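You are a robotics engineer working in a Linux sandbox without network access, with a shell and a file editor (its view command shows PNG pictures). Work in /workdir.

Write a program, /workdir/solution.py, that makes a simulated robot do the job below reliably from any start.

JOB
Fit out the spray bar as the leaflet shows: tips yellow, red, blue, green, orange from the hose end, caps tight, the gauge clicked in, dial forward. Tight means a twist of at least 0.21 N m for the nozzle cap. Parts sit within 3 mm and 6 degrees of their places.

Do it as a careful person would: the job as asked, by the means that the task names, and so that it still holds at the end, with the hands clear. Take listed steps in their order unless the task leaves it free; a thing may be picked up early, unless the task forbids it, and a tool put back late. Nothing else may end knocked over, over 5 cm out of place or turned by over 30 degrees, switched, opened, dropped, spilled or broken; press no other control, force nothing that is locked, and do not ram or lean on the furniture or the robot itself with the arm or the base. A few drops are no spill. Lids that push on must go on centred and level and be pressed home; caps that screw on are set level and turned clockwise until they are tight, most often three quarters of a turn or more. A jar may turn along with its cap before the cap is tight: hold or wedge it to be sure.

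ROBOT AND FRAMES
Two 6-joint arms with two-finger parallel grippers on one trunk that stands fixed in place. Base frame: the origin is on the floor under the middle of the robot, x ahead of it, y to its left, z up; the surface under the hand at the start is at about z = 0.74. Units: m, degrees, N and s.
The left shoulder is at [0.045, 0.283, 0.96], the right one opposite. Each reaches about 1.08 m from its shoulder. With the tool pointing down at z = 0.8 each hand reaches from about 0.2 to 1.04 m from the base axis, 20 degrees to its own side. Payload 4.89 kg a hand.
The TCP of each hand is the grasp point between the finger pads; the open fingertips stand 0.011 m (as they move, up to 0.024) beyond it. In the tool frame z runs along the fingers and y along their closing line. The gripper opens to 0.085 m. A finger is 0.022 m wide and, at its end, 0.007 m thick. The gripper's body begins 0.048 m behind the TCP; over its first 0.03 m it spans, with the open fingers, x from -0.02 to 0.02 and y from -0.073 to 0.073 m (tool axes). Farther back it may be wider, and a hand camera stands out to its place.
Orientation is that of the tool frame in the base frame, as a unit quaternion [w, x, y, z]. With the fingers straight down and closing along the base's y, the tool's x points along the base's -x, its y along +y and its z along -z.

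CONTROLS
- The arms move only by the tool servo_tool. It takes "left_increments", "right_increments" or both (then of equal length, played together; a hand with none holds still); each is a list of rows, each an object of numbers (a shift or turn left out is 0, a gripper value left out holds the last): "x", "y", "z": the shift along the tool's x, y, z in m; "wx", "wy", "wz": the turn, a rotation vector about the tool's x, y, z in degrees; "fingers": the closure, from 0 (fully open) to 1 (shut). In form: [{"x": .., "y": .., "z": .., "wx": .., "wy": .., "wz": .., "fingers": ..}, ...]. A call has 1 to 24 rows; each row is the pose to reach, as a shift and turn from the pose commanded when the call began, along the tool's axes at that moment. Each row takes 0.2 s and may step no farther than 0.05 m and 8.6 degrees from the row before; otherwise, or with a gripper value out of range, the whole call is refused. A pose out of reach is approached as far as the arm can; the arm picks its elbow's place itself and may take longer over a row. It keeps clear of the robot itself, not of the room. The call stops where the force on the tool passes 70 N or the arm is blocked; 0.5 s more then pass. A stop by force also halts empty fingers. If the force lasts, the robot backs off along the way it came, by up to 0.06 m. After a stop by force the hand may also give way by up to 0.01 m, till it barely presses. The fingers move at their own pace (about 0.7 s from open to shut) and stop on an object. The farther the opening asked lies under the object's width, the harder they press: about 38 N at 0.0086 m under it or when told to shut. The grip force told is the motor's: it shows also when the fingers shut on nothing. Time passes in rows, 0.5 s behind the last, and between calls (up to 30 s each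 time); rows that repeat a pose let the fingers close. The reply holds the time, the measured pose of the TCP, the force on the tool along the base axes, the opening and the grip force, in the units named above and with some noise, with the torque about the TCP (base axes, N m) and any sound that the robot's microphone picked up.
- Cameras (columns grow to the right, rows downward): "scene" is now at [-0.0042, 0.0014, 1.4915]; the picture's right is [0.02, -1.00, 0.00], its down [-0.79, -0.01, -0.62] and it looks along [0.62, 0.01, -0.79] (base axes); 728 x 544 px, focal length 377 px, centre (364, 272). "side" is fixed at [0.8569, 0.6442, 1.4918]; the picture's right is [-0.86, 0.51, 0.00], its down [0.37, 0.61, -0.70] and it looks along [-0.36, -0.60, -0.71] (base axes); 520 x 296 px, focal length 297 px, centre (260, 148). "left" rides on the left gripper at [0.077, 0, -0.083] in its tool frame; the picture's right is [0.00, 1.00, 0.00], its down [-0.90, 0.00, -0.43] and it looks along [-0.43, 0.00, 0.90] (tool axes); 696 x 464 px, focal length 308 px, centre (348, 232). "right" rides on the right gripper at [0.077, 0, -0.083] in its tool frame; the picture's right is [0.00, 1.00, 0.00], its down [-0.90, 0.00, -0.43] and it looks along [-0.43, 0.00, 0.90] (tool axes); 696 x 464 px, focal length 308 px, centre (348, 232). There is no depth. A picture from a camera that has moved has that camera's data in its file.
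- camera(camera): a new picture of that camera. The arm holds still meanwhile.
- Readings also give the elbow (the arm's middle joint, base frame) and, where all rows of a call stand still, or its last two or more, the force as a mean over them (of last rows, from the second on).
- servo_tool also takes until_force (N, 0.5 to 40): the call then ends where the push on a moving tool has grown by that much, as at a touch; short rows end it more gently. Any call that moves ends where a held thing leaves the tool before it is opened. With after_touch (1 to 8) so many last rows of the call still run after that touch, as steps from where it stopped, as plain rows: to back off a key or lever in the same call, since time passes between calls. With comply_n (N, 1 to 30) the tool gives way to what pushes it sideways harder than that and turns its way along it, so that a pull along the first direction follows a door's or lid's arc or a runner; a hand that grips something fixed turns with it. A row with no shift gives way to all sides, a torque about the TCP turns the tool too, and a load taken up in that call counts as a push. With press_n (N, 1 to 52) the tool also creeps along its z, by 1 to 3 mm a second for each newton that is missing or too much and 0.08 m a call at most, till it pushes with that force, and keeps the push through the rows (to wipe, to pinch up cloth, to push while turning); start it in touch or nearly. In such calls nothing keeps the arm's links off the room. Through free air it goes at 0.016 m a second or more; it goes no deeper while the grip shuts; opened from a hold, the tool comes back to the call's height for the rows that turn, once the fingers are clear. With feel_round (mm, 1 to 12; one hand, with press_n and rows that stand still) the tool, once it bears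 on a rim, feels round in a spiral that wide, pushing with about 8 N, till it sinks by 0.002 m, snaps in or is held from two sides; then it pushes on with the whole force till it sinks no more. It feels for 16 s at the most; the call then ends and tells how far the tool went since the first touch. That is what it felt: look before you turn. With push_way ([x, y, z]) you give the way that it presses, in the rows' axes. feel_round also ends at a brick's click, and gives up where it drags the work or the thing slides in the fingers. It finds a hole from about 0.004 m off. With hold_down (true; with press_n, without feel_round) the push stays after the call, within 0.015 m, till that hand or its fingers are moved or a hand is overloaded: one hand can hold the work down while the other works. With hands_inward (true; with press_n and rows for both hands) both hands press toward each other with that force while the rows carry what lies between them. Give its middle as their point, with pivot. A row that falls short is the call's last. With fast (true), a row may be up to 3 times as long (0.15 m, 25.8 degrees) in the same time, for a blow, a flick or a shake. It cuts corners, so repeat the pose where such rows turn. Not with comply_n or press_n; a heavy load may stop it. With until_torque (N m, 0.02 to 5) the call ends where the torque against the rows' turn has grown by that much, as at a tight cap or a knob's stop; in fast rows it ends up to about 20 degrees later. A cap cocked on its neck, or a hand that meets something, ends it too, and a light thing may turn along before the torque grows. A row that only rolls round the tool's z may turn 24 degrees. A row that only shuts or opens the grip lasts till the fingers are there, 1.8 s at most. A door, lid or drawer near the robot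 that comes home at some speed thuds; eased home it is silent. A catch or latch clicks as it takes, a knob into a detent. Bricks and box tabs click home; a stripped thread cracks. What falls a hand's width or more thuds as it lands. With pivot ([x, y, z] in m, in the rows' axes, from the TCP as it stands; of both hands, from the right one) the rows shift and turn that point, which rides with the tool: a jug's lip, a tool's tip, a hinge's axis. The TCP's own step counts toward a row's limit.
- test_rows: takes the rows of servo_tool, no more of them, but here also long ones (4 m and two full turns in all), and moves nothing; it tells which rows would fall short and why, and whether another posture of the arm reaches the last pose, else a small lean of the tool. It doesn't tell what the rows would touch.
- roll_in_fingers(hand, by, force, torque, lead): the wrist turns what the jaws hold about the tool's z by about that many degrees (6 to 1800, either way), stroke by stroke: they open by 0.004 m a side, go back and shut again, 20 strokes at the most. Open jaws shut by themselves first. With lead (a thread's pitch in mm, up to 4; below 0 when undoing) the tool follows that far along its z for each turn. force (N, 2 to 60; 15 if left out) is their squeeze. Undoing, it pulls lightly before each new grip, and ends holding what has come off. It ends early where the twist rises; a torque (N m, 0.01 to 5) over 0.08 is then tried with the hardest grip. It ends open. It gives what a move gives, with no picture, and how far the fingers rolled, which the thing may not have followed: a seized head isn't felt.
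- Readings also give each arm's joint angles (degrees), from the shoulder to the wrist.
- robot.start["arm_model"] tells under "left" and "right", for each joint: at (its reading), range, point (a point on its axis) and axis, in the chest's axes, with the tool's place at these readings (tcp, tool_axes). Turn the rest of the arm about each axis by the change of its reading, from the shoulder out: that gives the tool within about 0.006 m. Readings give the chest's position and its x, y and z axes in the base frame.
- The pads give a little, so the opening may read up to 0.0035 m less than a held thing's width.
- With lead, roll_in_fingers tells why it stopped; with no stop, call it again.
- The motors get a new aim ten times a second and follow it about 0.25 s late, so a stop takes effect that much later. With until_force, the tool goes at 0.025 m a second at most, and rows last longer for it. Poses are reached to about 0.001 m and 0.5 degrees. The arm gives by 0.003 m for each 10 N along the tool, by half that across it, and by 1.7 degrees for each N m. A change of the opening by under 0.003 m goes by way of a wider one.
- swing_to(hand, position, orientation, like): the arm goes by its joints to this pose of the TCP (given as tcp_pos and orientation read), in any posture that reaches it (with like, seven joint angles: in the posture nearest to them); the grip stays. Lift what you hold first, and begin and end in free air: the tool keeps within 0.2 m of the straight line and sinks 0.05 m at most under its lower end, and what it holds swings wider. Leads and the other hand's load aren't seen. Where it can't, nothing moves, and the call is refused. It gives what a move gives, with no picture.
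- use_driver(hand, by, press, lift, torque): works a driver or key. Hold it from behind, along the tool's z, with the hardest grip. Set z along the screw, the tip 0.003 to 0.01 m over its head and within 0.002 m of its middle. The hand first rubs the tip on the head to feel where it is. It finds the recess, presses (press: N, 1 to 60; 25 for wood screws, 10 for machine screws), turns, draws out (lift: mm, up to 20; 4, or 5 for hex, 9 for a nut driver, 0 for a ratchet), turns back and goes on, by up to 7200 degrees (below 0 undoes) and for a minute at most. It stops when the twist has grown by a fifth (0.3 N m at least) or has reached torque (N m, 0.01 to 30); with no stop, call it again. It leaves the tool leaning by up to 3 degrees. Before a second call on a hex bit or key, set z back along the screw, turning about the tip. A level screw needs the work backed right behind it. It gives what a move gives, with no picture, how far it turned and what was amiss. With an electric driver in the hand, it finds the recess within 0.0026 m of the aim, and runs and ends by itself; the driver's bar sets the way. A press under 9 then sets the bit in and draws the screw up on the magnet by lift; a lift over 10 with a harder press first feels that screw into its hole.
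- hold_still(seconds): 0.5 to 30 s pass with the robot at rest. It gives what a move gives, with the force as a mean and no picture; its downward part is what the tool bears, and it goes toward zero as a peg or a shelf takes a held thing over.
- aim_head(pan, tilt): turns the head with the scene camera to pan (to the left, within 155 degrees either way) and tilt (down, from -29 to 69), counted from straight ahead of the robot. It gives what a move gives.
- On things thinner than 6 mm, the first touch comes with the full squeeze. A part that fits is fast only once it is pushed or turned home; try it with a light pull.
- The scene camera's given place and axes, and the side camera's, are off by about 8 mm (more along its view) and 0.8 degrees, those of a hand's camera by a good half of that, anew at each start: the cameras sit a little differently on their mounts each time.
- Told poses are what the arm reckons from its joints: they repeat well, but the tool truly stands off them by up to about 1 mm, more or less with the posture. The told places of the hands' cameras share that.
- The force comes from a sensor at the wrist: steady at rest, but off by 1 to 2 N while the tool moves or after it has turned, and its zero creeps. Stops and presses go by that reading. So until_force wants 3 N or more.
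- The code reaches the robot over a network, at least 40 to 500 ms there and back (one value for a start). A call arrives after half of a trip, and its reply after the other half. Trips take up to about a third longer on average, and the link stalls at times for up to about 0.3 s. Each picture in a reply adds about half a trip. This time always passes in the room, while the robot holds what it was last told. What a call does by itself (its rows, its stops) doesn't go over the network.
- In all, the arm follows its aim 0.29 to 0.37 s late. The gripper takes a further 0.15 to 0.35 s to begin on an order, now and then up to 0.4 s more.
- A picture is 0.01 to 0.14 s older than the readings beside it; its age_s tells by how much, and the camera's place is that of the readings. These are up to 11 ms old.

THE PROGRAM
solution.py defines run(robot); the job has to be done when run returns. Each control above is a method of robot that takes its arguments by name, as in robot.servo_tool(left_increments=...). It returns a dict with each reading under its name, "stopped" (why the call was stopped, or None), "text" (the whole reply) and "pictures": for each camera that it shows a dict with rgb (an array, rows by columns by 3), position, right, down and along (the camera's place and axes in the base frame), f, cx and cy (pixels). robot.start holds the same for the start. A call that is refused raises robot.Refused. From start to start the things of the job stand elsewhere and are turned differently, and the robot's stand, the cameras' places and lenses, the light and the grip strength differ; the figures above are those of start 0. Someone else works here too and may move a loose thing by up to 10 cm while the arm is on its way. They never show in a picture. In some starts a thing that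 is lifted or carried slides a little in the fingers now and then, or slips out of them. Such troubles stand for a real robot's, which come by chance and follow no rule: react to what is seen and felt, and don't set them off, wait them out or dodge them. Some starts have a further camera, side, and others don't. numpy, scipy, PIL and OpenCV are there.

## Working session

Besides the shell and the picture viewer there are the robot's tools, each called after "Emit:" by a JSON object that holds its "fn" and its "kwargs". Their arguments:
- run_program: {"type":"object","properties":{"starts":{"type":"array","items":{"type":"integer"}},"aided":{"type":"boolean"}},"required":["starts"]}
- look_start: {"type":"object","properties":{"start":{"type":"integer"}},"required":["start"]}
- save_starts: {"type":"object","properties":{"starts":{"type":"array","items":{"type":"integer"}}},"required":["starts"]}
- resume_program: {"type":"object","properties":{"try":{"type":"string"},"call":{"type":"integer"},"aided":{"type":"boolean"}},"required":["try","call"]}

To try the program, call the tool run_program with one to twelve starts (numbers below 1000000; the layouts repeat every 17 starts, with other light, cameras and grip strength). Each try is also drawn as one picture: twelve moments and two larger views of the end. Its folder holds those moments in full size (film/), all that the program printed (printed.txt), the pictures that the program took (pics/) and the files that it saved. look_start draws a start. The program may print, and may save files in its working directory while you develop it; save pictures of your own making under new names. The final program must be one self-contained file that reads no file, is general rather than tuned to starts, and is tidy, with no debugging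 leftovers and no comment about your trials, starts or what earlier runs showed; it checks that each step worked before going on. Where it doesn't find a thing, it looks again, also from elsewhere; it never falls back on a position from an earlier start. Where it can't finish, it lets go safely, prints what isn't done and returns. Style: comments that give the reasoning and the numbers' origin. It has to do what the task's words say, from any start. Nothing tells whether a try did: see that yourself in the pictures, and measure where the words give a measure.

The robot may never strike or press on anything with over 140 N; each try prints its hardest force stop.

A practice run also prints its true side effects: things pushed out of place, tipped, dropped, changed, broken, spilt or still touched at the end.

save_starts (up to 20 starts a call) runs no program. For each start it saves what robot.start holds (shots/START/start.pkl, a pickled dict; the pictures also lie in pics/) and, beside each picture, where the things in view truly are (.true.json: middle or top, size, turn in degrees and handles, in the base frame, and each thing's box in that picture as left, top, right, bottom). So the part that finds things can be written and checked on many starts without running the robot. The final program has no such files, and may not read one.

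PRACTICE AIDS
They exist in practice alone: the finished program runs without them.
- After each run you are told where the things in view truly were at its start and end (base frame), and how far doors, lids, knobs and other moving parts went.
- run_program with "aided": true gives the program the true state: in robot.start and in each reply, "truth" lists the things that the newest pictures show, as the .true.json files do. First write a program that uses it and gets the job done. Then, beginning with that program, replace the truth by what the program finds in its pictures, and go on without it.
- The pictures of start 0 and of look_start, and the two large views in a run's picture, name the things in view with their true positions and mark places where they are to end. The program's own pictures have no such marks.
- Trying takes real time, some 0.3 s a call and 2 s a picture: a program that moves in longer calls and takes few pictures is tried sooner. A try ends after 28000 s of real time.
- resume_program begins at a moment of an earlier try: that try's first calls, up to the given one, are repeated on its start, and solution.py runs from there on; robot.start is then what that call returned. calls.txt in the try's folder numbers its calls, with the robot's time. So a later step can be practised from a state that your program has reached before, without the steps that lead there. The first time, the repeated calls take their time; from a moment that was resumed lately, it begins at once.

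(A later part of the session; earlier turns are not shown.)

Emit:
{"fn": "run_program", "kwargs": {"starts": [118,1700,1702,1703,1704,1706,1708,1711]}}

```text
start 118: the program ran to its end; ended at 1628 s after 768 calls; force stops 0; side effects: none; picture: runs/032_start118/film.png
truly, at the start (base frame, m): nozzle strainer middle [0.77, 0.035, 0.754], turned -169.0 degrees; yellow nozzle tip middle [0.583, -0.255, 0.751], turned 10.0 degrees; nozzle strainer middle [0.686, 0.035, 0.759], turned -155.0 degrees; red nozzle tip middle [0.672, 0.295, 0.751], turned -82.0 degrees; nozzle strainer middle [0.846, 0.324, 0.754], turned -156.0 degrees; blue nozzle tip middle [0.726, -0.423, 0.751], turned 49.0 degrees; nozzle strainer middle [0.68, 0.378, 0.754], turned 24.0 degrees; green nozzle tip middle [0.637, -0.343, 0.751], turned 179.0 degrees; nozzle strainer middle [0.631, 0.024, 0.754], turned 165.0 degrees; orange nozzle tip middle [0.82, -0.074, 0.751], turned 40.0 degrees; nozzle cap middle [0.526, 0.105, 0.749], turned -151.0 degrees; nozzle cap middle [0.518, 0.198, 0.749], turned 127.0 degrees; nozzle cap middle [0.779, 0.275, 0.749], turned 47.0 degrees; nozzle cap middle [0.811, -0.181, 0.749], turned 129.0 degrees; nozzle cap middle [0.807, -0.415, 0.749], turned -73.0 degrees; pressure gauge middle [0.764, -0.265, 0.776], turned 17.0 degrees
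truly, at the end (base frame, m): nozzle strainer middle [0.714, 0.055, 0.81], turned 172.0 degrees; yellow nozzle tip middle [0.715, 0.185, 0.831], turned 37.0 degrees; nozzle strainer middle [0.715, -0.009, 0.81], turned -141.0 degrees; red nozzle tip middle [0.715, 0.12, 0.831], turned -88.0 degrees; blue nozzle tip middle [0.714, 0.055, 0.831], turned 95.0 degrees; nozzle strainer middle [0.714, 0.185, 0.81], turned 5.0 degrees; green nozzle tip middle [0.715, -0.009, 0.831], turned -154.0 degrees; nozzle strainer middle [0.716, -0.075, 0.81], turned 159.0 degrees; orange nozzle tip middle [0.715, -0.075, 0.831], turned -120.0 degrees; nozzle cap middle [0.715, 0.055, 0.822], turned -160.0 degrees; nozzle cap middle [0.715, 0.12, 0.822], turned 124.0 degrees; nozzle cap middle [0.715, 0.185, 0.822], turned 29.0 degrees; nozzle cap middle [0.715, -0.01, 0.822], turned 126.0 degrees; nozzle cap middle [0.715, -0.075, 0.822], turned -60.0 degrees; pressure gauge middle [0.715, -0.15, 0.828], turned -90.0 degrees
Setback with the orange tip on neck 5: the orange tip is no longer where it was seen
Setback with the orange tip on neck 5: the orange tip is no longer where it was seen
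Setback with the orange tip on neck 5: the orange tip has slipped out of the fingers
The spray bar is fitted out.

start 1700: the program ran to its end; ended at 1783 s after 754 calls; force stops 0; side effects: none; picture: runs/032_start1700/film.png
truly, at the start (base frame, m): nozzle strainer middle [0.583, 0.309, 0.754], turned 94.0 degrees; yellow nozzle tip middle [0.573, -0.071, 0.748], turned -87.0 degrees; nozzle strainer middle [0.569, 0.246, 0.754], turned 96.0 degrees; red nozzle tip middle [0.443, -0.077, 0.751], turned -127.0 degrees; nozzle strainer middle [0.512, 0.391, 0.754], turned 52.0 degrees; blue nozzle tip middle [0.78, -0.034, 0.748], turned 124.0 degrees; nozzle strainer middle [0.423, 0.08, 0.754], turned -33.0 degrees; green nozzle tip middle [0.547, -0.317, 0.751], turned -73.0 degrees; nozzle strainer middle [0.724, -0.206, 0.754], turned 116.0 degrees; orange nozzle tip middle [0.676, -0.416, 0.751], turned 54.0 degrees; nozzle cap middle [0.506, 0.006, 0.749], turned -78.0 degrees; nozzle cap middle [0.712, 0.368, 0.749], turned 126.0 degrees; nozzle cap middle [0.747, 0.062, 0.749], turned 129.0 degrees; nozzle cap middle [0.457, -0.28, 0.749], turned 80.0 degrees; nozzle cap middle [0.744, -0.056, 0.749], turned -165.0 degrees; pressure gauge middle [0.615, -0.303, 0.776], turned 101.0 degrees
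truly, at the end (base frame, m): yellow nozzle tip middle [0.615, 0.185, 0.831], turned 134.0 degrees; red nozzle tip middle [0.614, 0.12, 0.831], turned -103.0 degrees; blue nozzle tip middle [0.615, 0.055, 0.831], turned 61.0 degrees; nozzle strainer middle [0.615, -0.01, 0.81], turned -37.0 degrees; green nozzle tip middle [0.615, -0.01, 0.831], turned -36.0 degrees; nozzle strainer middle [0.615, -0.075, 0.81], turned 125.0 degrees; orange nozzle tip middle [0.615, -0.075, 0.831], turned 83.0 degrees; nozzle cap middle [0.615, 0.055, 0.822], turned -53.0 degrees; nozzle cap middle [0.615, 0.185, 0.822], turned 68.0 degrees; nozzle cap middle [0.615, 0.12, 0.822], turned 92.0 degrees; nozzle cap middle [0.615, -0.075, 0.822], turned 92.0 degrees; nozzle cap middle [0.615, -0.01, 0.822], turned -164.0 degrees; pressure gauge middle [0.615, -0.15, 0.828], turned -90.0 degrees
The spray bar is fitted out.

start 1702: the program ran to its end; ended at 1616 s after 693 calls; force stops 0; side effects: none; picture: runs/032_start1702/film.png
truly, at the start (base frame, m): nozzle strainer middle [0.546, 0.032, 0.754], turned 126.0 degrees; yellow nozzle tip middle [0.751, -0.135, 0.751], turned 36.0 degrees; nozzle strainer middle [0.671, 0.1, 0.754], turned -127.0 degrees; red nozzle tip middle [0.561, -0.125, 0.751], turned 84.0 degrees; nozzle strainer middle [0.682, 0.395, 0.754], turned -67.0 degrees; blue nozzle tip middle [0.835, -0.101, 0.751], turned 162.0 degrees; nozzle strainer middle [0.801, 0.266, 0.754], turned -31.0 degrees; green nozzle tip middle [0.854, -0.16, 0.751], turned 106.0 degrees; nozzle strainer middle [0.814, -0.027, 0.754], turned 114.0 degrees; orange nozzle tip middle [0.608, -0.244, 0.751], turned 147.0 degrees; nozzle cap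 middle [0.765, 0.374, 0.749], turned -123.0 degrees; nozzle cap middle [0.819, 0.209, 0.749], turned 33.0 degrees; nozzle cap middle [0.723, 0.441, 0.749], turned -98.0 degrees; nozzle cap middle [0.772, 0.144, 0.749], turned 97.0 degrees; nozzle cap middle [0.829, 0.104, 0.749], turned -77.0 degrees; pressure gauge middle [0.763, 0.037, 0.754], turned -177.0 degrees
truly, at the end (base frame, m): nozzle strainer middle [0.715, 0.089, 0.81], turned 131.0 degrees; yellow nozzle tip middle [0.715, 0.285, 0.831], turned 74.0 degrees; nozzle strainer middle [0.715, 0.155, 0.81], turned -129.0 degrees; red nozzle tip middle [0.715, 0.219, 0.831], turned 108.0 degrees; nozzle strainer middle [0.715, 0.285, 0.81], turned -75.0 degrees; blue nozzle tip middle [0.715, 0.155, 0.831], turned -170.0 degrees; nozzle strainer middle [0.715, 0.22, 0.81], turned -19.0 degrees; green nozzle tip middle [0.715, 0.09, 0.831], turned 130.0 degrees; nozzle strainer middle [0.714, 0.025, 0.81], turned 112.0 degrees; orange nozzle tip middle [0.715, 0.025, 0.831], turned 162.0 degrees; nozzle cap middle [0.715, 0.22, 0.822], turned 173.0 degrees; nozzle cap middle [0.715, 0.155, 0.822], turned -19.0 degrees; nozzle cap middle [0.715, 0.285, 0.822], turned -164.0 degrees; nozzle cap middle [0.715, 0.09, 0.822], turned 76.0 degrees; nozzle cap middle [0.715, 0.025, 0.822], turned -92.0 degrees; pressure gauge middle [0.715, -0.05, 0.828], turned -91.0 degrees
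The spray bar is fitted out.

start 1703: the program ran to its end; ended at 1781 s after 786 calls; force stops 0; side effects: none; picture: runs/032_start1703/film.png
truly, at the start (base frame, m): nozzle strainer middle [0.672, 0.189, 0.754], turned 81.0 degrees; yellow nozzle tip middle [0.673, -0.076, 0.751], turned -31.0 degrees; nozzle strainer middle [0.833, 0.112, 0.754], turned 5.0 degrees; red nozzle tip middle [0.558, 0.077, 0.751], turned 121.0 degrees; nozzle strainer middle [0.758, 0.485, 0.754], turned -134.0 degrees; blue nozzle tip middle [0.555, -0.015, 0.751], turned 18.0 degrees; nozzle strainer middle [0.785, -0.139, 0.754], turned -84.0 degrees; green nozzle tip middle [0.684, 0.05, 0.756], turned 125.0 degrees; nozzle strainer middle [0.79, 0.002, 0.747], turned 79.0 degrees; orange nozzle tip middle [0.566, -0.175, 0.751], turned 124.0 degrees; nozzle cap middle [0.513, 0.124, 0.749], turned -92.0 degrees; nozzle cap middle [0.458, 0.204, 0.749], turned -100.0 degrees; nozzle cap middle [0.734, 0.366, 0.749], turned 97.0 degrees; nozzle cap middle [0.513, -0.226, 0.749], turned 2.0 degrees; nozzle cap middle [0.911, -0.212, 0.749], turned 106.0 degrees; pressure gauge middle [0.794, -0.316, 0.776], turned -19.0 degrees
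truly, at the end (base frame, m): yellow nozzle tip middle [0.714, 0.236, 0.831], turned -31.0 degrees; nozzle strainer middle [0.715, 0.17, 0.81], turned 0.0 degrees; red nozzle tip middle [0.715, 0.171, 0.831], turned 135.0 degrees; blue nozzle tip middle [0.715, 0.106, 0.831], turned 17.0 degrees; nozzle strainer middle [0.715, -0.024, 0.81], turned -73.0 degrees; green nozzle tip middle [0.714, 0.041, 0.831], turned 110.0 degrees; nozzle strainer middle [0.715, 0.041, 0.81], turned 57.0 degrees; orange nozzle tip middle [0.715, -0.024, 0.831], turned 128.0 degrees; nozzle cap middle [0.715, 0.105, 0.822], turned -95.0 degrees; nozzle cap middle [0.715, 0.17, 0.822], turned -112.0 degrees; nozzle cap middle [0.715, 0.235, 0.822], turned 73.0 degrees; nozzle cap middle [0.715, -0.025, 0.822], turned 6.0 degrees; nozzle cap middle [0.715, 0.04, 0.822], turned 118.0 degrees; pressure gauge middle [0.715, -0.1, 0.828], turned -90.0 degrees
Setback with the strainer in neck 1: the strainer is no longer where it was seen
Setback with the strainer in neck 1: the strainer is no longer where it was seen
Setback with the cap on neck 5: the cap has slid in the fingers
The spray bar is fitted out.

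start 1704: the program ran to its end; ended at 1947 s after 768 calls; force stops 0; side effects: none; picture: runs/032_start1704/film.png
truly, at the start (base frame, m): nozzle strainer middle [0.648, 0.084, 0.747], turned -98.0 degrees; yellow nozzle tip middle [0.665, -0.029, 0.751], turned -45.0 degrees; nozzle strainer middle [0.798, 0.11, 0.754], turned 110.0 degrees; red nozzle tip middle [0.809, 0.28, 0.751], turned 155.0 degrees; nozzle strainer middle [0.776, 0.102, 0.747], turned 72.0 degrees; blue nozzle tip middle [0.8, -0.193, 0.751], turned -144.0 degrees; nozzle strainer middle [0.612, 0.349, 0.754], turned 24.0 degrees; green nozzle tip middle [0.764, 0.001, 0.751], turned -104.0 degrees; nozzle strainer middle [0.764, 0.277, 0.754], turned 94.0 degrees; orange nozzle tip middle [0.781, -0.06, 0.751], turned -35.0 degrees; nozzle cap middle [0.796, 0.496, 0.749], turned 1.0 degrees; nozzle cap middle [0.942, 0.277, 0.749], turned 177.0 degrees; nozzle cap middle [0.827, 0.156, 0.749], turned -176.0 degrees; nozzle cap middle [0.833, 0.035, 0.749], turned -54.0 degrees; nozzle cap middle [0.529, -0.096, 0.749], turned -177.0 degrees; pressure gauge middle [0.848, -0.05, 0.776], turned 89.0 degrees
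truly, at the end (base frame, m): nozzle strainer middle [0.715, -0.025, 0.81], turned 60.0 degrees; yellow nozzle tip middle [0.715, 0.236, 0.831], turned -42.0 degrees; nozzle strainer middle [0.715, 0.106, 0.81], turned 130.0 degrees; red nozzle tip middle [0.715, 0.17, 0.831], turned 142.0 degrees; nozzle strainer middle [0.715, 0.04, 0.81], turned 3.0 degrees; blue nozzle tip middle [0.715, 0.106, 0.831], turned -118.0 degrees; nozzle strainer middle [0.715, 0.236, 0.81], turned 15.0 degrees; green nozzle tip middle [0.715, 0.04, 0.831], turned -127.0 degrees; nozzle strainer middle [0.715, 0.17, 0.81], turned 96.0 degrees; orange nozzle tip middle [0.715, -0.024, 0.831], turned -37.0 degrees; nozzle cap middle [0.715, 0.235, 0.822], turned -29.0 degrees; nozzle cap middle [0.715, 0.17, 0.822], turned -146.0 degrees; nozzle cap middle [0.715, 0.105, 0.822], turned 133.0 degrees; nozzle cap middle [0.715, 0.04, 0.822], turned -64.0 degrees; nozzle cap middle [0.715, -0.025, 0.822], turned 156.0 degrees; pressure gauge middle [0.715, -0.1, 0.828], turned -90.0 degrees
The spray bar is fitted out.

start 1706: the program ran to its end; ended at 1777 s after 731 calls; force stops 0; side effects: none; picture: runs/032_start1706/film.png
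truly, at the start (base frame, m): nozzle strainer middle [0.474, 0.287, 0.754], turned -86.0 degrees; yellow nozzle tip middle [0.633, -0.102, 0.768], turned 131.0 degrees; nozzle strainer middle [0.699, 0.11, 0.754], turned -111.0 degrees; red nozzle tip middle [0.663, 0.162, 0.751], turned 178.0 degrees; nozzle strainer middle [0.539, 0.386, 0.754], turned -101.0 degrees; blue nozzle tip middle [0.67, 0.224, 0.748], turned -45.0 degrees; nozzle strainer middle [0.44, 0.103, 0.754], turned -90.0 degrees; green nozzle tip middle [0.419, 0.018, 0.751], turned 23.0 degrees; nozzle strainer middle [0.561, 0.133, 0.754], turned -108.0 degrees; orange nozzle tip middle [0.505, -0.147, 0.751], turned 24.0 degrees; nozzle cap middle [0.555, 0.56, 0.749], turned -147.0 degrees; nozzle cap middle [0.715, 0.532, 0.749], turned -129.0 degrees; nozzle cap middle [0.806, 0.406, 0.749], turned -134.0 degrees; nozzle cap middle [0.733, -0.147, 0.749], turned 17.0 degrees; nozzle cap middle [0.634, -0.113, 0.749], turned -102.0 degrees; pressure gauge middle [0.717, 0.016, 0.776], turned 147.0 degrees
truly, at the end (base frame, m): nozzle strainer middle [0.615, 0.22, 0.81], turned -95.0 degrees; yellow nozzle tip middle [0.615, 0.285, 0.831], turned -165.0 degrees; nozzle strainer middle [0.615, 0.091, 0.81], turned -112.0 degrees; red nozzle tip middle [0.615, 0.221, 0.831], turned 170.0 degrees; nozzle strainer middle [0.614, 0.285, 0.81], turned -70.0 degrees; blue nozzle tip middle [0.615, 0.155, 0.831], turned 177.0 degrees; nozzle strainer middle [0.615, 0.025, 0.81], turned -95.0 degrees; green nozzle tip middle [0.615, 0.09, 0.831], turned 31.0 degrees; nozzle strainer middle [0.615, 0.156, 0.81], turned -91.0 degrees; orange nozzle tip middle [0.615, 0.025, 0.831], turned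 -31.0 degrees; nozzle cap middle [0.615, 0.285, 0.822], turned 167.0 degrees; nozzle cap middle [0.615, 0.22, 0.822], turned -171.0 degrees; nozzle cap middle [0.615, 0.155, 0.822], turned -165.0 degrees; nozzle cap middle [0.615, 0.025, 0.822], turned 20.0 degrees; nozzle cap middle [0.615, 0.09, 0.822], turned -11.0 degrees; pressure gauge middle [0.615, -0.05, 0.828], turned -90.0 degrees
The spray bar is fitted out.

start 1708: the program ran to its end; ended at 1618 s after 738 calls; force stops 0; side effects: none; picture: runs/032_start1708/film.png
truly, at the start (base frame, m): nozzle strainer middle [0.568, 0.213, 0.754], turned -174.0 degrees; yellow nozzle tip middle [0.768, -0.169, 0.751], turned 94.0 degrees; nozzle strainer middle [0.675, 0.176, 0.754], turned -90.0 degrees; red nozzle tip middle [0.797, 0.248, 0.751], turned 15.0 degrees; nozzle strainer middle [0.561, 0.045, 0.754], turned 39.0 degrees; blue nozzle tip middle [0.506, -0.081, 0.748], turned 69.0 degrees; nozzle strainer middle [0.819, 0.116, 0.754], turned 7.0 degrees; green nozzle tip middle [0.688, -0.025, 0.756], turned -40.0 degrees; nozzle strainer middle [0.59, 0.331, 0.754], turned 150.0 degrees; orange nozzle tip middle [0.55, -0.241, 0.751], turned 120.0 degrees; nozzle cap middle [0.746, 0.345, 0.749], turned -43.0 degrees; nozzle cap middle [0.722, 0.264, 0.749], turned 85.0 degrees; nozzle cap middle [0.849, 0.365, 0.749], turned 48.0 degrees; nozzle cap middle [0.712, -0.255, 0.749], turned -40.0 degrees; nozzle cap middle [0.798, -0.071, 0.749], turned -102.0 degrees; pressure gauge middle [0.812, -0.315, 0.776], turned -11.0 degrees
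truly, at the end (base frame, m): nozzle strainer middle [0.715, 0.12, 0.81], turned 180.0 degrees; yellow nozzle tip middle [0.715, 0.185, 0.831], turned 87.0 degrees; nozzle strainer middle [0.716, 0.055, 0.81], turned -131.0 degrees; red nozzle tip middle [0.715, 0.12, 0.831], turned 10.0 degrees; nozzle strainer middle [0.715, -0.075, 0.81], turned 30.0 degrees; blue nozzle tip middle [0.715, 0.055, 0.831], turned 56.0 degrees; nozzle strainer middle [0.715, -0.01, 0.81], turned -3.0 degrees; green nozzle tip middle [0.715, -0.01, 0.831], turned -30.0 degrees; nozzle strainer middle [0.715, 0.186, 0.81], turned 136.0 degrees; orange nozzle tip middle [0.715, -0.075, 0.831], turned 138.0 degrees; nozzle cap middle [0.715, 0.12, 0.822], turned -84.0 degrees; nozzle cap middle [0.715, 0.055, 0.822], turned 0.0 degrees; nozzle cap middle [0.715, 0.185, 0.822], turned 19.0 degrees; nozzle cap middle [0.715, -0.075, 0.822], turned -39.0 degrees; nozzle cap middle [0.715, -0.01, 0.822], turned -132.0 degrees; pressure gauge middle [0.715, -0.15, 0.828], turned -90.0 degrees
Setback with the gauge in the coupler: the gauge has slid in the fingers
The spray bar is fitted out.

start 1711: the program ran to its end; ended at 1606 s after 726 calls; force stops 0; side effects: none; picture: runs/032_start1711/film.png
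truly, at the start (base frame, m): nozzle strainer middle [0.803, 0.176, 0.754], turned -116.0 degrees; yellow nozzle tip middle [0.599, 0.164, 0.751], turned -34.0 degrees; nozzle strainer middle [0.588, 0.504, 0.754], turned -176.0 degrees; red nozzle tip middle [0.467, -0.04, 0.751], turned 54.0 degrees; nozzle strainer middle [0.615, 0.304, 0.754], turned 92.0 degrees; blue nozzle tip middle [0.737, 0.243, 0.751], turned 48.0 degrees; nozzle strainer middle [0.747, 0.01, 0.754], turned 27.0 degrees; green nozzle tip middle [0.517, 0.318, 0.751], turned 133.0 degrees; nozzle strainer middle [0.685, 0.36, 0.754], turned -32.0 degrees; orange nozzle tip middle [0.588, -0.033, 0.763], turned 93.0 degrees; nozzle cap middle [0.695, 0.467, 0.749], turned -64.0 degrees; nozzle cap middle [0.816, 0.528, 0.749], turned -12.0 degrees; nozzle cap middle [0.793, 0.277, 0.749], turned 175.0 degrees; nozzle cap middle [0.638, -0.17, 0.749], turned 99.0 degrees; nozzle cap middle [0.542, -0.172, 0.749], turned -31.0 degrees; pressure gauge middle [0.547, -0.236, 0.776], turned 14.0 degrees
truly, at the end (base frame, m): nozzle strainer middle [0.665, 0.091, 0.81], turned -134.0 degrees; yellow nozzle tip middle [0.665, 0.285, 0.831], turned -7.0 degrees; nozzle strainer middle [0.665, 0.285, 0.81], turned 166.0 degrees; red nozzle tip middle [0.665, 0.22, 0.831], turned 79.0 degrees; nozzle strainer middle [0.665, 0.155, 0.81], turned 90.0 degrees; blue nozzle tip middle [0.665, 0.155, 0.831], turned 39.0 degrees; nozzle strainer middle [0.665, 0.024, 0.81], turned 25.0 degrees; green nozzle tip middle [0.665, 0.09, 0.831], turned 113.0 degrees; nozzle strainer middle [0.665, 0.22, 0.81], turned -72.0 degrees; orange nozzle tip middle [0.665, 0.025, 0.831], turned 100.0 degrees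; nozzle cap middle [0.665, 0.22, 0.822], turned -105.0 degrees; nozzle cap middle [0.665, 0.285, 0.822], turned -53.0 degrees; nozzle cap middle [0.665, 0.155, 0.822], turned 156.0 degrees; nozzle cap middle [0.665, 0.09, 0.822], turned 134.0 degrees; nozzle cap middle [0.665, 0.025, 0.822], turned -85.0 degrees; pressure gauge middle [0.665, -0.05, 0.828], turned -90.0 degrees
The spray bar is fitted out.
```

```bash
cd /workdir && ./build.sh && wc -l solution.py && grep -n "DEV\|log(\|mm(\|self\.force\|open(\|pickle\|truth" solution.py; python3 -c "import solution; print(solution.run)"; awk 'length>120' solution.py | wc -l; python3 -m pyflakes solution.py 2>&1 | head; cat build.sh
```

```text
1824 solution.py
395:        return np.log(np.maximum(cv2.remap(self.rgb, pixels.astype(np.float32), None, smooth), 0) + 0.12)
492:    darkness = -cv2.GaussianBlur(np.log(view.grey + 0.03), (0, 0), 3 * MM / view.pixel_size(bar.out(necks[2])))
<function run at 0x7f451750a8e0>
0
python3.13: No module named pyflakes
#!/bin/bash
# ./build.sh            final build (lines marked #DEV are left out)
# ./build.sh tail.py    development build
cd /workdir; python3 - "$@" <<'P'
import sys,glob
s='\n\n\n'.join(open(f).read().strip('\n') for f in sorted(glob.glob('src/*.py'))+sys.argv[1:] if sys.argv[1:] or '05_dev' not in f)+'\n'
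if not sys.argv[1:]: s=''.join(l for l in s.splitlines(True) if '#DEV' not in l)
open('solution.py','w').write(s)
P
python3 -c "import solution"
```

```bash
cd /workdir && grep -B14 -A6 slipped runs/032_start118/log.txt | cut -c1-220 | head -60
```

```text
612s v123    inspect 0.08 [ 0.6 -0.2 -0. ] at [820.4 -72.6 751.5] tilt 0 0.87
612s v123    plan right c0.0 w12 o0 d5.5 take c0.0 lean0 op28 leave c0.0 lean0
622s v124    pregrasp [ 1.7 -3.5 -0. ] 0.79
622s v124 SETBACK the orange tip is no longer where it was seen
623s v124 == the orange tip on neck 5
634s v128    inspect 0.08 [ 64.8 -68.7  -3.1] at [ 885.2 -141.3  748.4] tilt 102 0.85
634s v128    inspect 0.2 [ 64.8 -68.7  -3.1] at [ 885.2 -141.3  748.4] tilt 102 0.85
634s v128 SETBACK the orange tip is no longer where it was seen
648s v128 == the orange tip on neck 5
664s v132    inspect 0.08 [-0.1  0.1 -0. ] at [ 885.1 -141.2  748.4] tilt 102 0.88
664s v132    plan right c15.5 w23 o-4 d3.0 take c0.3 lean6 op33 leave c4.1 lean4 DOWN
678s v133    pregrasp [-1.  -0.3 -0. ] 0.82
683s v133    gripped 22.0 [ 0.6 -0.1 -0.6] [0.4 0.1 0.3]
685s v133      . stopped in row 7 (right hand): the held thing left the tool; None [ 0.8827 -0.1478  0.7942] [ 0.   0.6 -0.3] 0.0
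685s v133 SETBACK the orange tip has slipped out of the fingers
686s v133 == the orange tip on neck 5
698s v137 == the orange tip on neck 5
713s v141    inspect 0.08 [-0.2  0.3  0. ] at [ 846.1 -119.5  748.4] tilt 102 0.87
713s v141    plan right c4.6 w12 o-4 d2.7 take c0.1 lean12 op28 leave c2.6 lean90 FLIP
720s v142    pregrasp [-0.4  0.1 -0. ] 0.88
730s v142    gripped 12.0 [ 0.  -0.5 -1.3] [0.5 0.6 0.4]
```

```bash
cd /workdir && sed -n 1,470p solution.py
```

```text
"""Fit out the spray bar in the leaflet's order: five strainers, five tips, five caps, the gauge.

The head camera finds the bar roughly. Each hand then measures the bar, and its own camera's mount, from the bores
of the necks, and looks over its half of the table. Parts are found by matching models made of cylinders to several
views at once, which also tells whether they stand, lie or are upside down.

For each place on the bar, a grip is chosen that suits both the part as it lies and the part as it is to sit; where
there is none, the part is first set down in the open, turned over as far as can be. A part is looked at just before
it is taken, in the fingers, and once it is in place. Caps are tightened to a torque and the gauge is tried with a
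light pull. A check that fails raises a Setback: the hand then sets down what it holds, and the step is begun again.

Lengths are in metres and angles in degrees, except where mm are named.
"""
import functools
import itertools

import cv2
import numpy as np
from scipy.optimize import least_squares
from scipy.spatial.transform import Rotation

MM = 0.001
UP = np.array([0.0, 0.0, 1.0])
TABLE_Z = 0.74

# The hand, in its tool frame, from the robot's data sheet.
TOOL_DOWN = np.diag([-1.0, 1.0, -1.0])
CAMERA_AT = np.array([0.077, 0.0, -0.083])
FULL_OPENING = 0.085

# The bar's frame has its origin on the table under the middle neck, x from the hose end to the
# gauge end and y towards the leaflet. All sizes of the kit were triangulated with the hand cameras.
NECK_X = np.array([-130, -65, 0, 65, 130]) * MM
NECK_TOP = 81 * MM
COUPLER_X = 205 * MM
COUPLER_TOP = 66 * MM
BORES = np.array([[x, 0, NECK_TOP] for x in NECK_X] + [[COUPLER_X, 0, COUPLER_TOP]])
BORE_RADIUS = 6.3 * MM
TABLE_COLOUR = np.float32([0.36, 0.47, 0.41])


# ---------------------------------------------------------------------------------------- geometry

def unit(v):
    return v / np.linalg.norm(v, axis=-1, keepdims=True)


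def turn(vector):
    """The rotation matrix of a rotation vector in degrees, or those of an array of them."""
    vector = np.radians(np.asarray(vector, float))
    if vector.ndim == 1:
        return cv2.Rodrigues(vector)[0]
    return Rotation.from_rotvec(vector.reshape(-1, 3)).as_matrix().reshape(*vector.shape, 3)


def turn_vector(matrix):
    return np.degrees(Rotation.from_matrix(matrix).as_rotvec())


def turn_between(a, b):
    """The shortest rotation vector that takes direction a to direction b."""
    axis = np.cross(a, b)
    size = np.linalg.norm(axis)
    if size < 1e-9:
        axis = np.cross(a, np.eye(3)[np.argmin(np.abs(a))])
    return unit(axis) * np.degrees(np.arctan2(size, np.dot(a, b)))


def angle_between(a, b):
    return np.degrees(np.arccos(np.clip(np.sum(unit(a) * unit(b), axis=-1), -1, 1)))


def wrap(degrees):
    return (degrees + 180) % 360 - 180


def heading(degrees):
    a = np.radians(degrees)
    return np.stack([np.cos(a), np.sin(a), np.zeros_like(a)], -1)


def bearing(v):
    return np.degrees(np.arctan2(v[..., 1], v[..., 0]))


def apart(a, b):
    """The distance between points as seen from above."""
    return np.linalg.norm((a - b)[..., :2], axis=-1)


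class Pose:
    """A frame, or an array of frames: the origin p and the axes, which are the columns of R."""

    def __init__(self, p, R=np.eye(3)):
        self.p, self.R = np.array(p, float), R
        if self.p.shape[:-1] != R.shape[:-2]:
            shape = np.broadcast_shapes(self.p.shape[:-1], R.shape[:-2])
            self.p, self.R = np.broadcast_to(self.p, (*shape, 3)), np.broadcast_to(R, (*shape, 3, 3))

    def __matmul__(self, other):
        return Pose(self.p + (self.R @ other.p[..., None])[..., 0], self.R @ other.R)

    def __getitem__(self, index):
        return Pose(self.p[index], self.R[index])

    def inverse(self):
        return Pose(-(self.p[..., None, :] @ self.R)[..., 0, :], self.R.swapaxes(-1, -2))

    def out(self, points):
        """Points of this frame, told in the parent frame."""
        return np.asarray(points) @ self.R.swapaxes(-1, -2) + (self.p if self.p.ndim == 1 else self.p[..., None, :])

    def into(self, points):
        """Points of the parent frame, told in this frame."""
        return (np.asarray(points) - self.p) @ self.R

    def shifted(self, by):
        return Pose(self.p + by, self.R)


def stacked(poses):
    return Pose([pose.p for pose in poses], np.array([pose.R for pose in poses]))


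def level_pose(p, yaw):
    return Pose(p, turn(np.multiply.outer(yaw, UP)))


def tool_axes(yaw, lean=(0, 0, 0)):
    """The tool pointing down, turned by yaw about the vertical and then leant by a rotation vector."""
    return turn(lean) @ turn(np.multiply.outer(yaw, UP)) @ TOOL_DOWN


def ramp(values, zero, one):
    return np.clip((values - zero) / (one - zero), 0, 1)


def barred(condition):
    """A cost that rules out whatever meets the condition."""
    return np.where(condition, np.inf, 0.0)


def box(xs, ys, zs):
    """The corners of a box, from its bounds in mm."""
    return np.array(list(itertools.product(xs, ys, zs))) * MM


def disc(radius):
    steps = np.arange(-radius, radius + 1)
    return (np.hypot(steps, steps[:, None]) < radius + 0.5).astype(np.uint8)


def grid(*axes):
    return np.stack(np.meshgrid(*axes, indexing="ij"), -1)


# ---------------------------------------------------------------------------------------- the hand

CAMERA = Pose(CAMERA_AT, turn([0, -25.5, 0]) @ turn([0, 0, 90]))
PALM = box([-21, 21], [-40, 40], [-48, -95])
# The palm, the gripper's body, the camera on its bracket and the plug box opposite to it.
HAND_SOLIDS = [PALM, box([-38, 38], [-38, 38], [-95, -190]), box([20, 90], [-22, 22], [-73, -117]),
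               box([-55, -33], [-22, 22], [-83, -120])]


def fingertip(width):
    """How far the fingertips stand beyond the TCP: they swing on 57 mm links, from 11 to 24 mm."""
    return np.sqrt(0.05715 ** 2 - (width / 2 - 0.0055) ** 2) - 0.0326


def finger_solids(width):
    """The corners of the fingers' pads, backs, knuckles, outer links and inner links, in the tool frame."""
    half, tip = width / 2 / MM, fingertip(width) / MM

    def piece(x, *levels):
        corners = [box([-x, x], [inner, outer], [tip - above_tip]) for above_tip, inner, outer in levels]
        return np.stack(corners, axis=1).reshape(8, 3)

    # Each level is a height over the fingertips, with the inner and the outer bound there.
    root, knuckle = (38, half, half + 18), (45, half, half + 30)
    pieces = (piece(11, (0, half, half + 7.5), (38, half, half + 7.5)), piece(7.5, (6, half + 7.5, half + 14), root),
              piece(14, root, knuckle), piece(14, knuckle, (88, 5, 66 + half / 5)),
              piece(20, (38, half, half + 15), (88, 5, 20 + half / 4)))
    return [solid * [1, side, 1] for solid in pieces for side in (-1, 1)]


def skin(solids, spacing):
    """Points all over the faces of some solids, whose corners are in the order of a box's."""
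    points = []
    for corners in solids:
        block = corners.reshape(2, 2, 2, 3)
        for axis in range(3):
            first, last = block.take(0, axis), block.take(-1, axis)
            block = np.linspace(first, last, int(np.linalg.norm(last - first, axis=-1).max() / spacing) + 2, axis=axis)
        outside = np.ones(block.shape[:3], bool)
        outside[1:-1, 1:-1, 1:-1] = False
        points.append(block[outside])
    return np.concatenate(points)


@functools.cache
def hand_skins(*widths):
    """Points on the fingers at each of some openings, and on the rest of the hand at the widest."""
    return (skin([solid for width in widths for solid in finger_solids(width)[:4]], 4.5 * MM),
            skin(finger_solids(max(widths))[4:] + HAND_SOLIDS, 14 * MM))


# ----------------------------------------------------------------------------------------- the kit

class Drum:
    """A cylinder of a part, sizes in mm; one without length is a hole or a mark on a face.

    The shades tell how strongly it shows the part's colours where it faces sideways and where it faces up.
    """

    def __init__(self, radius, first, second, shades=(), axis=UP, through=(0, 0, 0), mirror=False):
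        self.length, self.mirror = (second - first) * MM, mirror
        self.radius, self.axis, self.flat = radius * MM, np.array(axis, float), first == second
        self.ends = (np.array(through) + np.outer([first, second], self.axis)) * MM
        self.shades = np.array(shades, float)
        self.spokes = heading(np.arange(0, 360, 15.0 if radius < 8 else 9.0)) @ turn(turn_between(UP, self.axis)).T
        self.rims = self.ends[:, None] + self.radius * self.spokes

    def contains(self, points, margin):
        """Whether points lie inside it by a margin."""
        along = (points - self.ends[0]) @ self.axis
        return ((along > margin) & (along < self.length - margin)
                & (np.sum((points - self.ends[0]) ** 2, -1) - along ** 2 < (self.radius - margin) ** 2))

    def shade(self, upward):
        return np.atleast_1d((1 - upward) * self.shades[0] + upward * self.shades[1]).tolist()


class Kind:
    """What is known of a kind of part. Its frame has the origin under its foot and z up its axis."""

    def __init__(self, name, drums, colours, rests, count=1):
        self.name, self.drums, self.colours, self.count = name, drums, colours, count
        self.hull = np.concatenate([drum.rims.reshape(-1, 3) for drum in drums])
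        self.height = self.hull[:, 2].max()
        self.middle = self.height / 2 * UP
        self.reach = np.linalg.norm(self.hull - self.middle, axis=1).max()
        self.round = all(abs(drum.axis[2]) == 1 for drum in drums)
        self.rests = [turn(rest) for rest in rests]  # the ways it can lie still, upright first

    def resting(self, R, spot):
        """Its pose when it lies turned by R with its middle over a spot of the ground."""
        return Pose(spot - R @ self.middle * [1, 1, 0] - (self.hull @ R[2]).min() * UP, R)

    def squared(self, pose):
        """A round part's pose, spun about its axis so that its y is level."""
        axis = pose.R[:, 2]
        return Pose(pose.p, turn(bearing(axis) * UP) @ turn([0, angle_between(axis, UP), 0])) if self.round else pose

    def attitudes(self, step):
        """Each of its rests, turned about the vertical in steps wherever that makes a difference."""
        return [turn([0, 0, yaw]) @ R for R in self.rests
                for yaw in ([0] if self.round and abs(R[2, 2]) > 0.99 else range(0, 360, step))]


def tilts(*angles):
    return [(0, angle, 0) for angle in angles]


WHITE, MESH, HOLE, GLOSS, BRASS = (0.45, 1), (0, 0.35), (0, 0), ((1, 0), (0.75, 0)), ((0, 1), (0, 1))
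STRAINER = Kind("strainer", [Drum(4, 0, 0, WHITE, -UP), Drum(5.4, 0.8, 4.3, WHITE), Drum(5.3, 4.3, 22, MESH),
                             Drum(5.5, 22, 26, WHITE), Drum(9, 26, 28, WHITE), Drum(3.5, 28, 28, HOLE)],
                ["white"], tilts(0, 82, 180), count=5)
TIPS = [Kind(colour + " tip", [Drum(2.75, 0, 4, GLOSS), Drum(9, 4, 6.5, GLOSS), Drum(5.9, 6.5, 21, GLOSS),
                               Drum(3.3, 22, 22, ((0, 0.45), (0, 0.9)))], [colour, "white"], tilts(0, 31, 102, 180))
        for colour in ("yellow", "red", "blue", "green", "orange")]
CAP = Kind("cap", [Drum(15.1, 0, 17.2, (0.7, 0.5)), Drum(6.3, 17.5, 17.5, (0.9, 0.9)), Drum(11, 0, 0, (0.9, 0.8), -UP)],
           ["black"], tilts(0, 90, 180), count=5)
# The gauge's dial faces its -y. Its steel case is bright only where it mirrors the roof.
CASE, STEEL = dict(axis=(0, -1, 0), through=(0, 0, 47)), ((0.9, 0), (0.9, 0))
GAUGE = Kind("gauge", [Drum(4.5, 0, 13.5, BRASS), Drum(7.8, 13.5, 22.5, BRASS),
                       Drum(25, -9.5, 11, STEEL, mirror=True, **CASE),
                       Drum(23.5, 11, 11, STEEL, (0, 1, 0), CASE["through"], mirror=True),
                       Drum(22, 11, 11, ((0.4, 0), (1, 0)), **CASE)],
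             ["steel", "brass"], [(0, 0, 0), (-90, 0, 0), (90, 0, 0)] + tilts(64, -64))
# The white sockets on the wooden holders are modelled so that they aren't taken for strainers.
SOCKETS = [Kind("socket", [Drum(radius, 0, top, (0.3, 1)), Drum(bore, top, top, HOLE)], ["white"], tilts(0), count)
           for radius, bore, top, count in ((9.5, 6.2, 9.5, 5), (9.5, 3.75, 8, 5), (11, 5.5, 15, 1))]
KINDS = [STRAINER, *TIPS, CAP, GAUGE]


class Thing:
    """A part as it was last seen, how well it matched (0 to 1), and the tool's poses that were tried on it there."""

    def __init__(self, kind, pose, match=1.0):
        self.kind, self.pose, self.match, self.tried = kind, pose, match, []

    @property
    def middle(self):
        return self.pose.out(self.kind.middle)

    def solids(self):
        return [self.pose.out(drum.rims.reshape(-1, 3)) for drum in self.kind.drums]


ALONG_BAR = dict(axis=(1, 0, 0), through=(0, 0, 30))
PLATE = box([-165, 235], [-32, 32], [0, 5])
BAR_SOLIDS = ([box([x - 13, x + 13], [-14, 14], [15, 45]) for x in BORES[:, 0] / MM]  # tees
              + [box([x - 7, x + 7], [-15, 15], [5, 44]) for x in (-97, 168)]  # brackets
              + [drum.rims.reshape(-1, 3) for drum in (
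                  Drum(10, -165, 235, **ALONG_BAR), Drum(13, 235, 245, **ALONG_BAR),  # pipe, plug
                  Drum(13, -175, -165, **ALONG_BAR), Drum(8, -200, -175, **ALONG_BAR),  # hose end
                  *[Drum(11.4, 45, z, through=(x, 0, 0)) for x, _, z in BORES / MM],  # necks, coupler
                  *[Drum(4, 5, 7.5, through=(x, y, 0)) for x in (-156, 226) for y in (-24, 24)])])  # screws
# An A3 card that leans back by 30 degrees; its frame has the origin under the middle of its lower edge.
LEAFLET_SLOPE = np.array([0, 0.5, 0.866])
LEAFLET = np.r_[box([-212, 212], [-2, 155], [0, 6]), box([-212, 212], [147, 155], [264])]


class Place:
    """Where a part goes on the bar, with heights in mm.

    They tell where the part's foot is when it is home, and the highest rim on which it can catch before that.
    The landmark is what shows there beforehand, and the place beneath it is the one to be filled first.
    """

    def __init__(self, kind, name, x, home, rim, landmark=None, beneath=None):
        self.kind, self.name, self.beneath = kind, f"the {kind.name} {name}", beneath
        self.home, self.depth = Pose([x, 0, home * MM]), (rim - home) * MM
        self.landmark = Thing(beneath.kind, beneath.home) if beneath else Thing(landmark, Pose([x, 0, rim * MM]))


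NECK = Kind("neck", [Drum(10, -4, 0), Drum(6.3, 0, 0)], [], [])
COUPLER = Kind("coupler", [Drum(11.4, -4, 0), Drum(6.2, 0, 0)], [], [])
# In the leaflet's order. A cap counts as home where it meets its thread, 6 mm above where it is tight.
PLACES = [Place(STRAINER, f"in neck {i + 1}", x, 56, 81, NECK) for i, x in enumerate(NECK_X)]
PLACES += [Place(TIPS[i], f"on neck {i + 1}", x, 80, 84, beneath=PLACES[i]) for i, x in enumerate(NECK_X)]
PLACES += [Place(CAP, f"on neck {i + 1}", x, 79.7, 102, beneath=PLACES[5 + i]) for i, x in enumerate(NECK_X)]
PLACES += [Place(GAUGE, "in the coupler", COUPLER_X, 52, 66, COUPLER)]


# ---------------------------------------------------------------------------------------- pictures

def mount_pose(mount):
    """A camera's true frame in its told one, from a shift in mm and a turn in degrees."""
    return Pose(mount[:3] * MM, turn(mount[3:]))


# Middle hue, half the hue's spread, and the saturations at which a colour begins to count and counts fully.
HUES = {"yellow": (53, 11, 0.35, 0.65), "red": (2, 10, 0.2, 0.5), "blue": (217, 16, 0.35, 0.6),
        "green": (139, 14, 0.31, 0.5), "orange": (25, 8, 0.42, 0.62), "brass": (52, 16, 0.35, 0.5)}


def colour_maps(rgb, names):
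    """How much each pixel looks like each of the named colours, from 0 to 1, as channels."""
    hue, sat, val = cv2.split(cv2.cvtColor(rgb, cv2.COLOR_RGB2HSV))
    maps = []
    for name in names:
        if name in HUES:
            middle, spread, pale, full = HUES[name]
            maps.append(ramp(np.abs(wrap(hue - middle)), spread + 5, spread) * ramp(sat, pale, full)
                        * ramp(val, 0.06, 0.12))
        elif name == "black":
            maps.append(ramp(val, 0.42, 0.05) * ramp(val * sat, 0.085, 0.05))
        elif name == "wood":
            maps.append(ramp(np.abs(hue - 40), 25, 18) * ramp(np.abs(sat - 0.33), 0.2, 0.14) * ramp(val, 0.2, 0.27))
        else:  # the table's weakest channel is 0.36
            maps.append(ramp(val * (1 - sat), *{"white": (0.39, 0.72), "steel": (0.38, 0.53)}[name]))
    return np.dstack(maps)


class View:
    """A picture with its camera's pose, its colours scaled so that the table always looks the same."""

    def __init__(self, picture, mount=np.zeros(6), width=None):
        self.told = Pose(picture["position"], np.column_stack([picture[k] for k in ("right", "down", "along")]))
        self.pose = self.told @ mount_pose(mount)
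        self.tool, self.width = self.told @ CAMERA.inverse(), width
        self.f = picture["f"]
        self.centre = np.array([picture["cx"], picture["cy"]]) - 0.5  # pixel centres are whole numbers
        rgb = np.asarray(picture["rgb"], np.float32) / 255
        hue, sat, val = cv2.split(cv2.cvtColor(cv2.blur(rgb, (5, 5)), cv2.COLOR_RGB2HSV))
        table = (hue > 90) & (hue < 190) & (sat > 0.08) & (sat < 0.45) & (val > 0.15)
        if table.mean() > 0.02:
            rgb = rgb * (TABLE_COLOUR / np.median(rgb[table], axis=0))
        self.rgb = rgb
        pixels = grid(np.arange(2, 690, 4), np.arange(2, 460, 4))
        self.grain = np.median(np.linalg.norm(self.tones(pixels) - self.tones(pixels + [2, 0]), axis=2))
        self.open = np.ones(rgb.shape[:2], np.float32)  # 0 where the hand is in the way
        if width is not None:
            for solid in finger_solids(width) + [PALM]:
                self.blot(self.open, self.tool.out(solid), 2)

    def grey(self):
        return self.rgb.mean(axis=2)

    def tones(self, pixels, smooth=cv2.INTER_LINEAR):
        """The colours at an array of pixels, on a scale on which edges are as strong in the shade as in the light."""
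        return np.log(np.maximum(cv2.remap(self.rgb, pixels.astype(np.float32), None, smooth), 0) + 0.12)

    def blot(self, mask, points, border):
        """Clear the outline of some points, and a border of so many pixels, from a mask."""
        points = points[self.pose.into(points)[:, 2] > 0.01]
        if len(points) > 2:
            outline = cv2.convexHull(np.round(self.project(points)).astype(np.int32))
            cv2.fillConvexPoly(mask, outline, 0)
            cv2.polylines(mask, [outline], True, 0, 2 * border)

    def project(self, points, pose=None):
        q = (pose or self.pose).into(points)
        return self.centre + self.f * q[..., :2] / np.maximum(q[..., 2:], 1e-3)

    def ray(self, pixels):
        n = (np.asarray(pixels, float) - self.centre) / self.f
        return unit(np.concatenate([n, np.ones_like(n[..., :1])], -1) @ self.pose.R.T)

    def at_height(self, pixels, z):
        d = self.ray(pixels)
        return self.pose.p + d * (z - self.pose.p[2]) / np.minimum(d[..., 2:], -1e-3)

    def pixel_size(self, point):
        return self.pose.into(point)[2] / self.f

    def sample(self, image, points, smooth=cv2.INTER_LINEAR):
        """The image's values where a two-dimensional array of points appears."""
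        return cv2.remap(image, self.project(points).astype(np.float32), None, smooth)

    def shows(self, point, margin=12):
        u, v = self.project(point)
        return margin < u < 696 - margin and margin < v < (400 if abs(u - 348) < 80 else 265)


def find_circle(view, image, centre, radius, search):
    """A level circle outside which the image is higher than inside.

    Returns its centre at the given height, its radius and the contrast of its weaker stretches.
    """
    px = view.pixel_size(centre)
    out = heading(np.arange(0, 360, 9.0))
    steps = np.arange(-search, search + px / 2, 0.7 * px)
    tried = centre + np.stack(np.meshgrid(steps, steps, [0]), -1).reshape(-1, 1, 3)
    rise = (view.sample(image, tried + out * (radius + 1.3 * px))
            - view.sample(image, tried + out * (radius - 1.3 * px)))
    # Leaving out the strongest stretches keeps a single bright edge from passing for a circle.
    contrast = np.sort(rise, axis=1)[:, :28].mean(axis=1)
    centre = tried[contrast.argmax(), 0]
    across = np.linspace(-2.5, 2.5, 21)
    between = (across[1:] + across[:-1]) / 2
    design = np.c_[out[:, :2], np.ones(len(out))]
    for _ in range(3):
        profile = view.sample(image, centre + out[:, None] * (radius + across * px)[:, None], cv2.INTER_CUBIC)
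        slope = np.maximum(np.diff(profile, axis=1), 0) ** 2 * np.exp(-between ** 2 / 8) + 1e-12
        edge = (slope * between).sum(axis=1) / slope.sum(axis=1)
        weight = np.ones(len(out))
        for _ in range(4):
            fit = np.linalg.lstsq(design * weight[:, None], edge * weight, rcond=None)[0]
            weight = 1 / np.hypot(1, (edge - design @ fit) / 0.4)
        centre = centre + np.array([fit[0], fit[1], 0]) * px
        radius += fit[2] * px
    return centre, radius, float(contrast.max())


# ------------------------------------------------------------ finding the bar, calibrating cameras

def find_bar_roughly(view):
    """The bar's frame to about 2 cm, from its two brass ends and the black necks between them."""
    hue, sat, val = cv2.split(cv2.cvtColor(view.rgb, cv2.COLOR_RGB2HSV))
    brass = (hue > 33) & (hue < 62) & (sat > 0.5) & (val > 0.2)
    _, _, stats, middles = cv2.connectedComponentsWithStats(brass.astype(np.uint8))
    ends = view.at_height(middles[1:][stats[1:, cv2.CC_STAT_AREA] >= 5], TABLE_Z + 0.032)
    ends = ends[(ends[:, 0] > 0.3) & (ends[:, 0] < 1.05) & (np.abs(ends[:, 1]) < 0.8)]
    brass = cv2.GaussianBlur(brass.astype(np.float32), (0, 0), 1)
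    black = cv2.GaussianBlur(ramp(val, 0.33, 0.21), (0, 0), 1)
    evidence = [(black, NECK_X, 0.03), (black, NECK_X, 0.072), (-black, NECK_X, 0.11),
```

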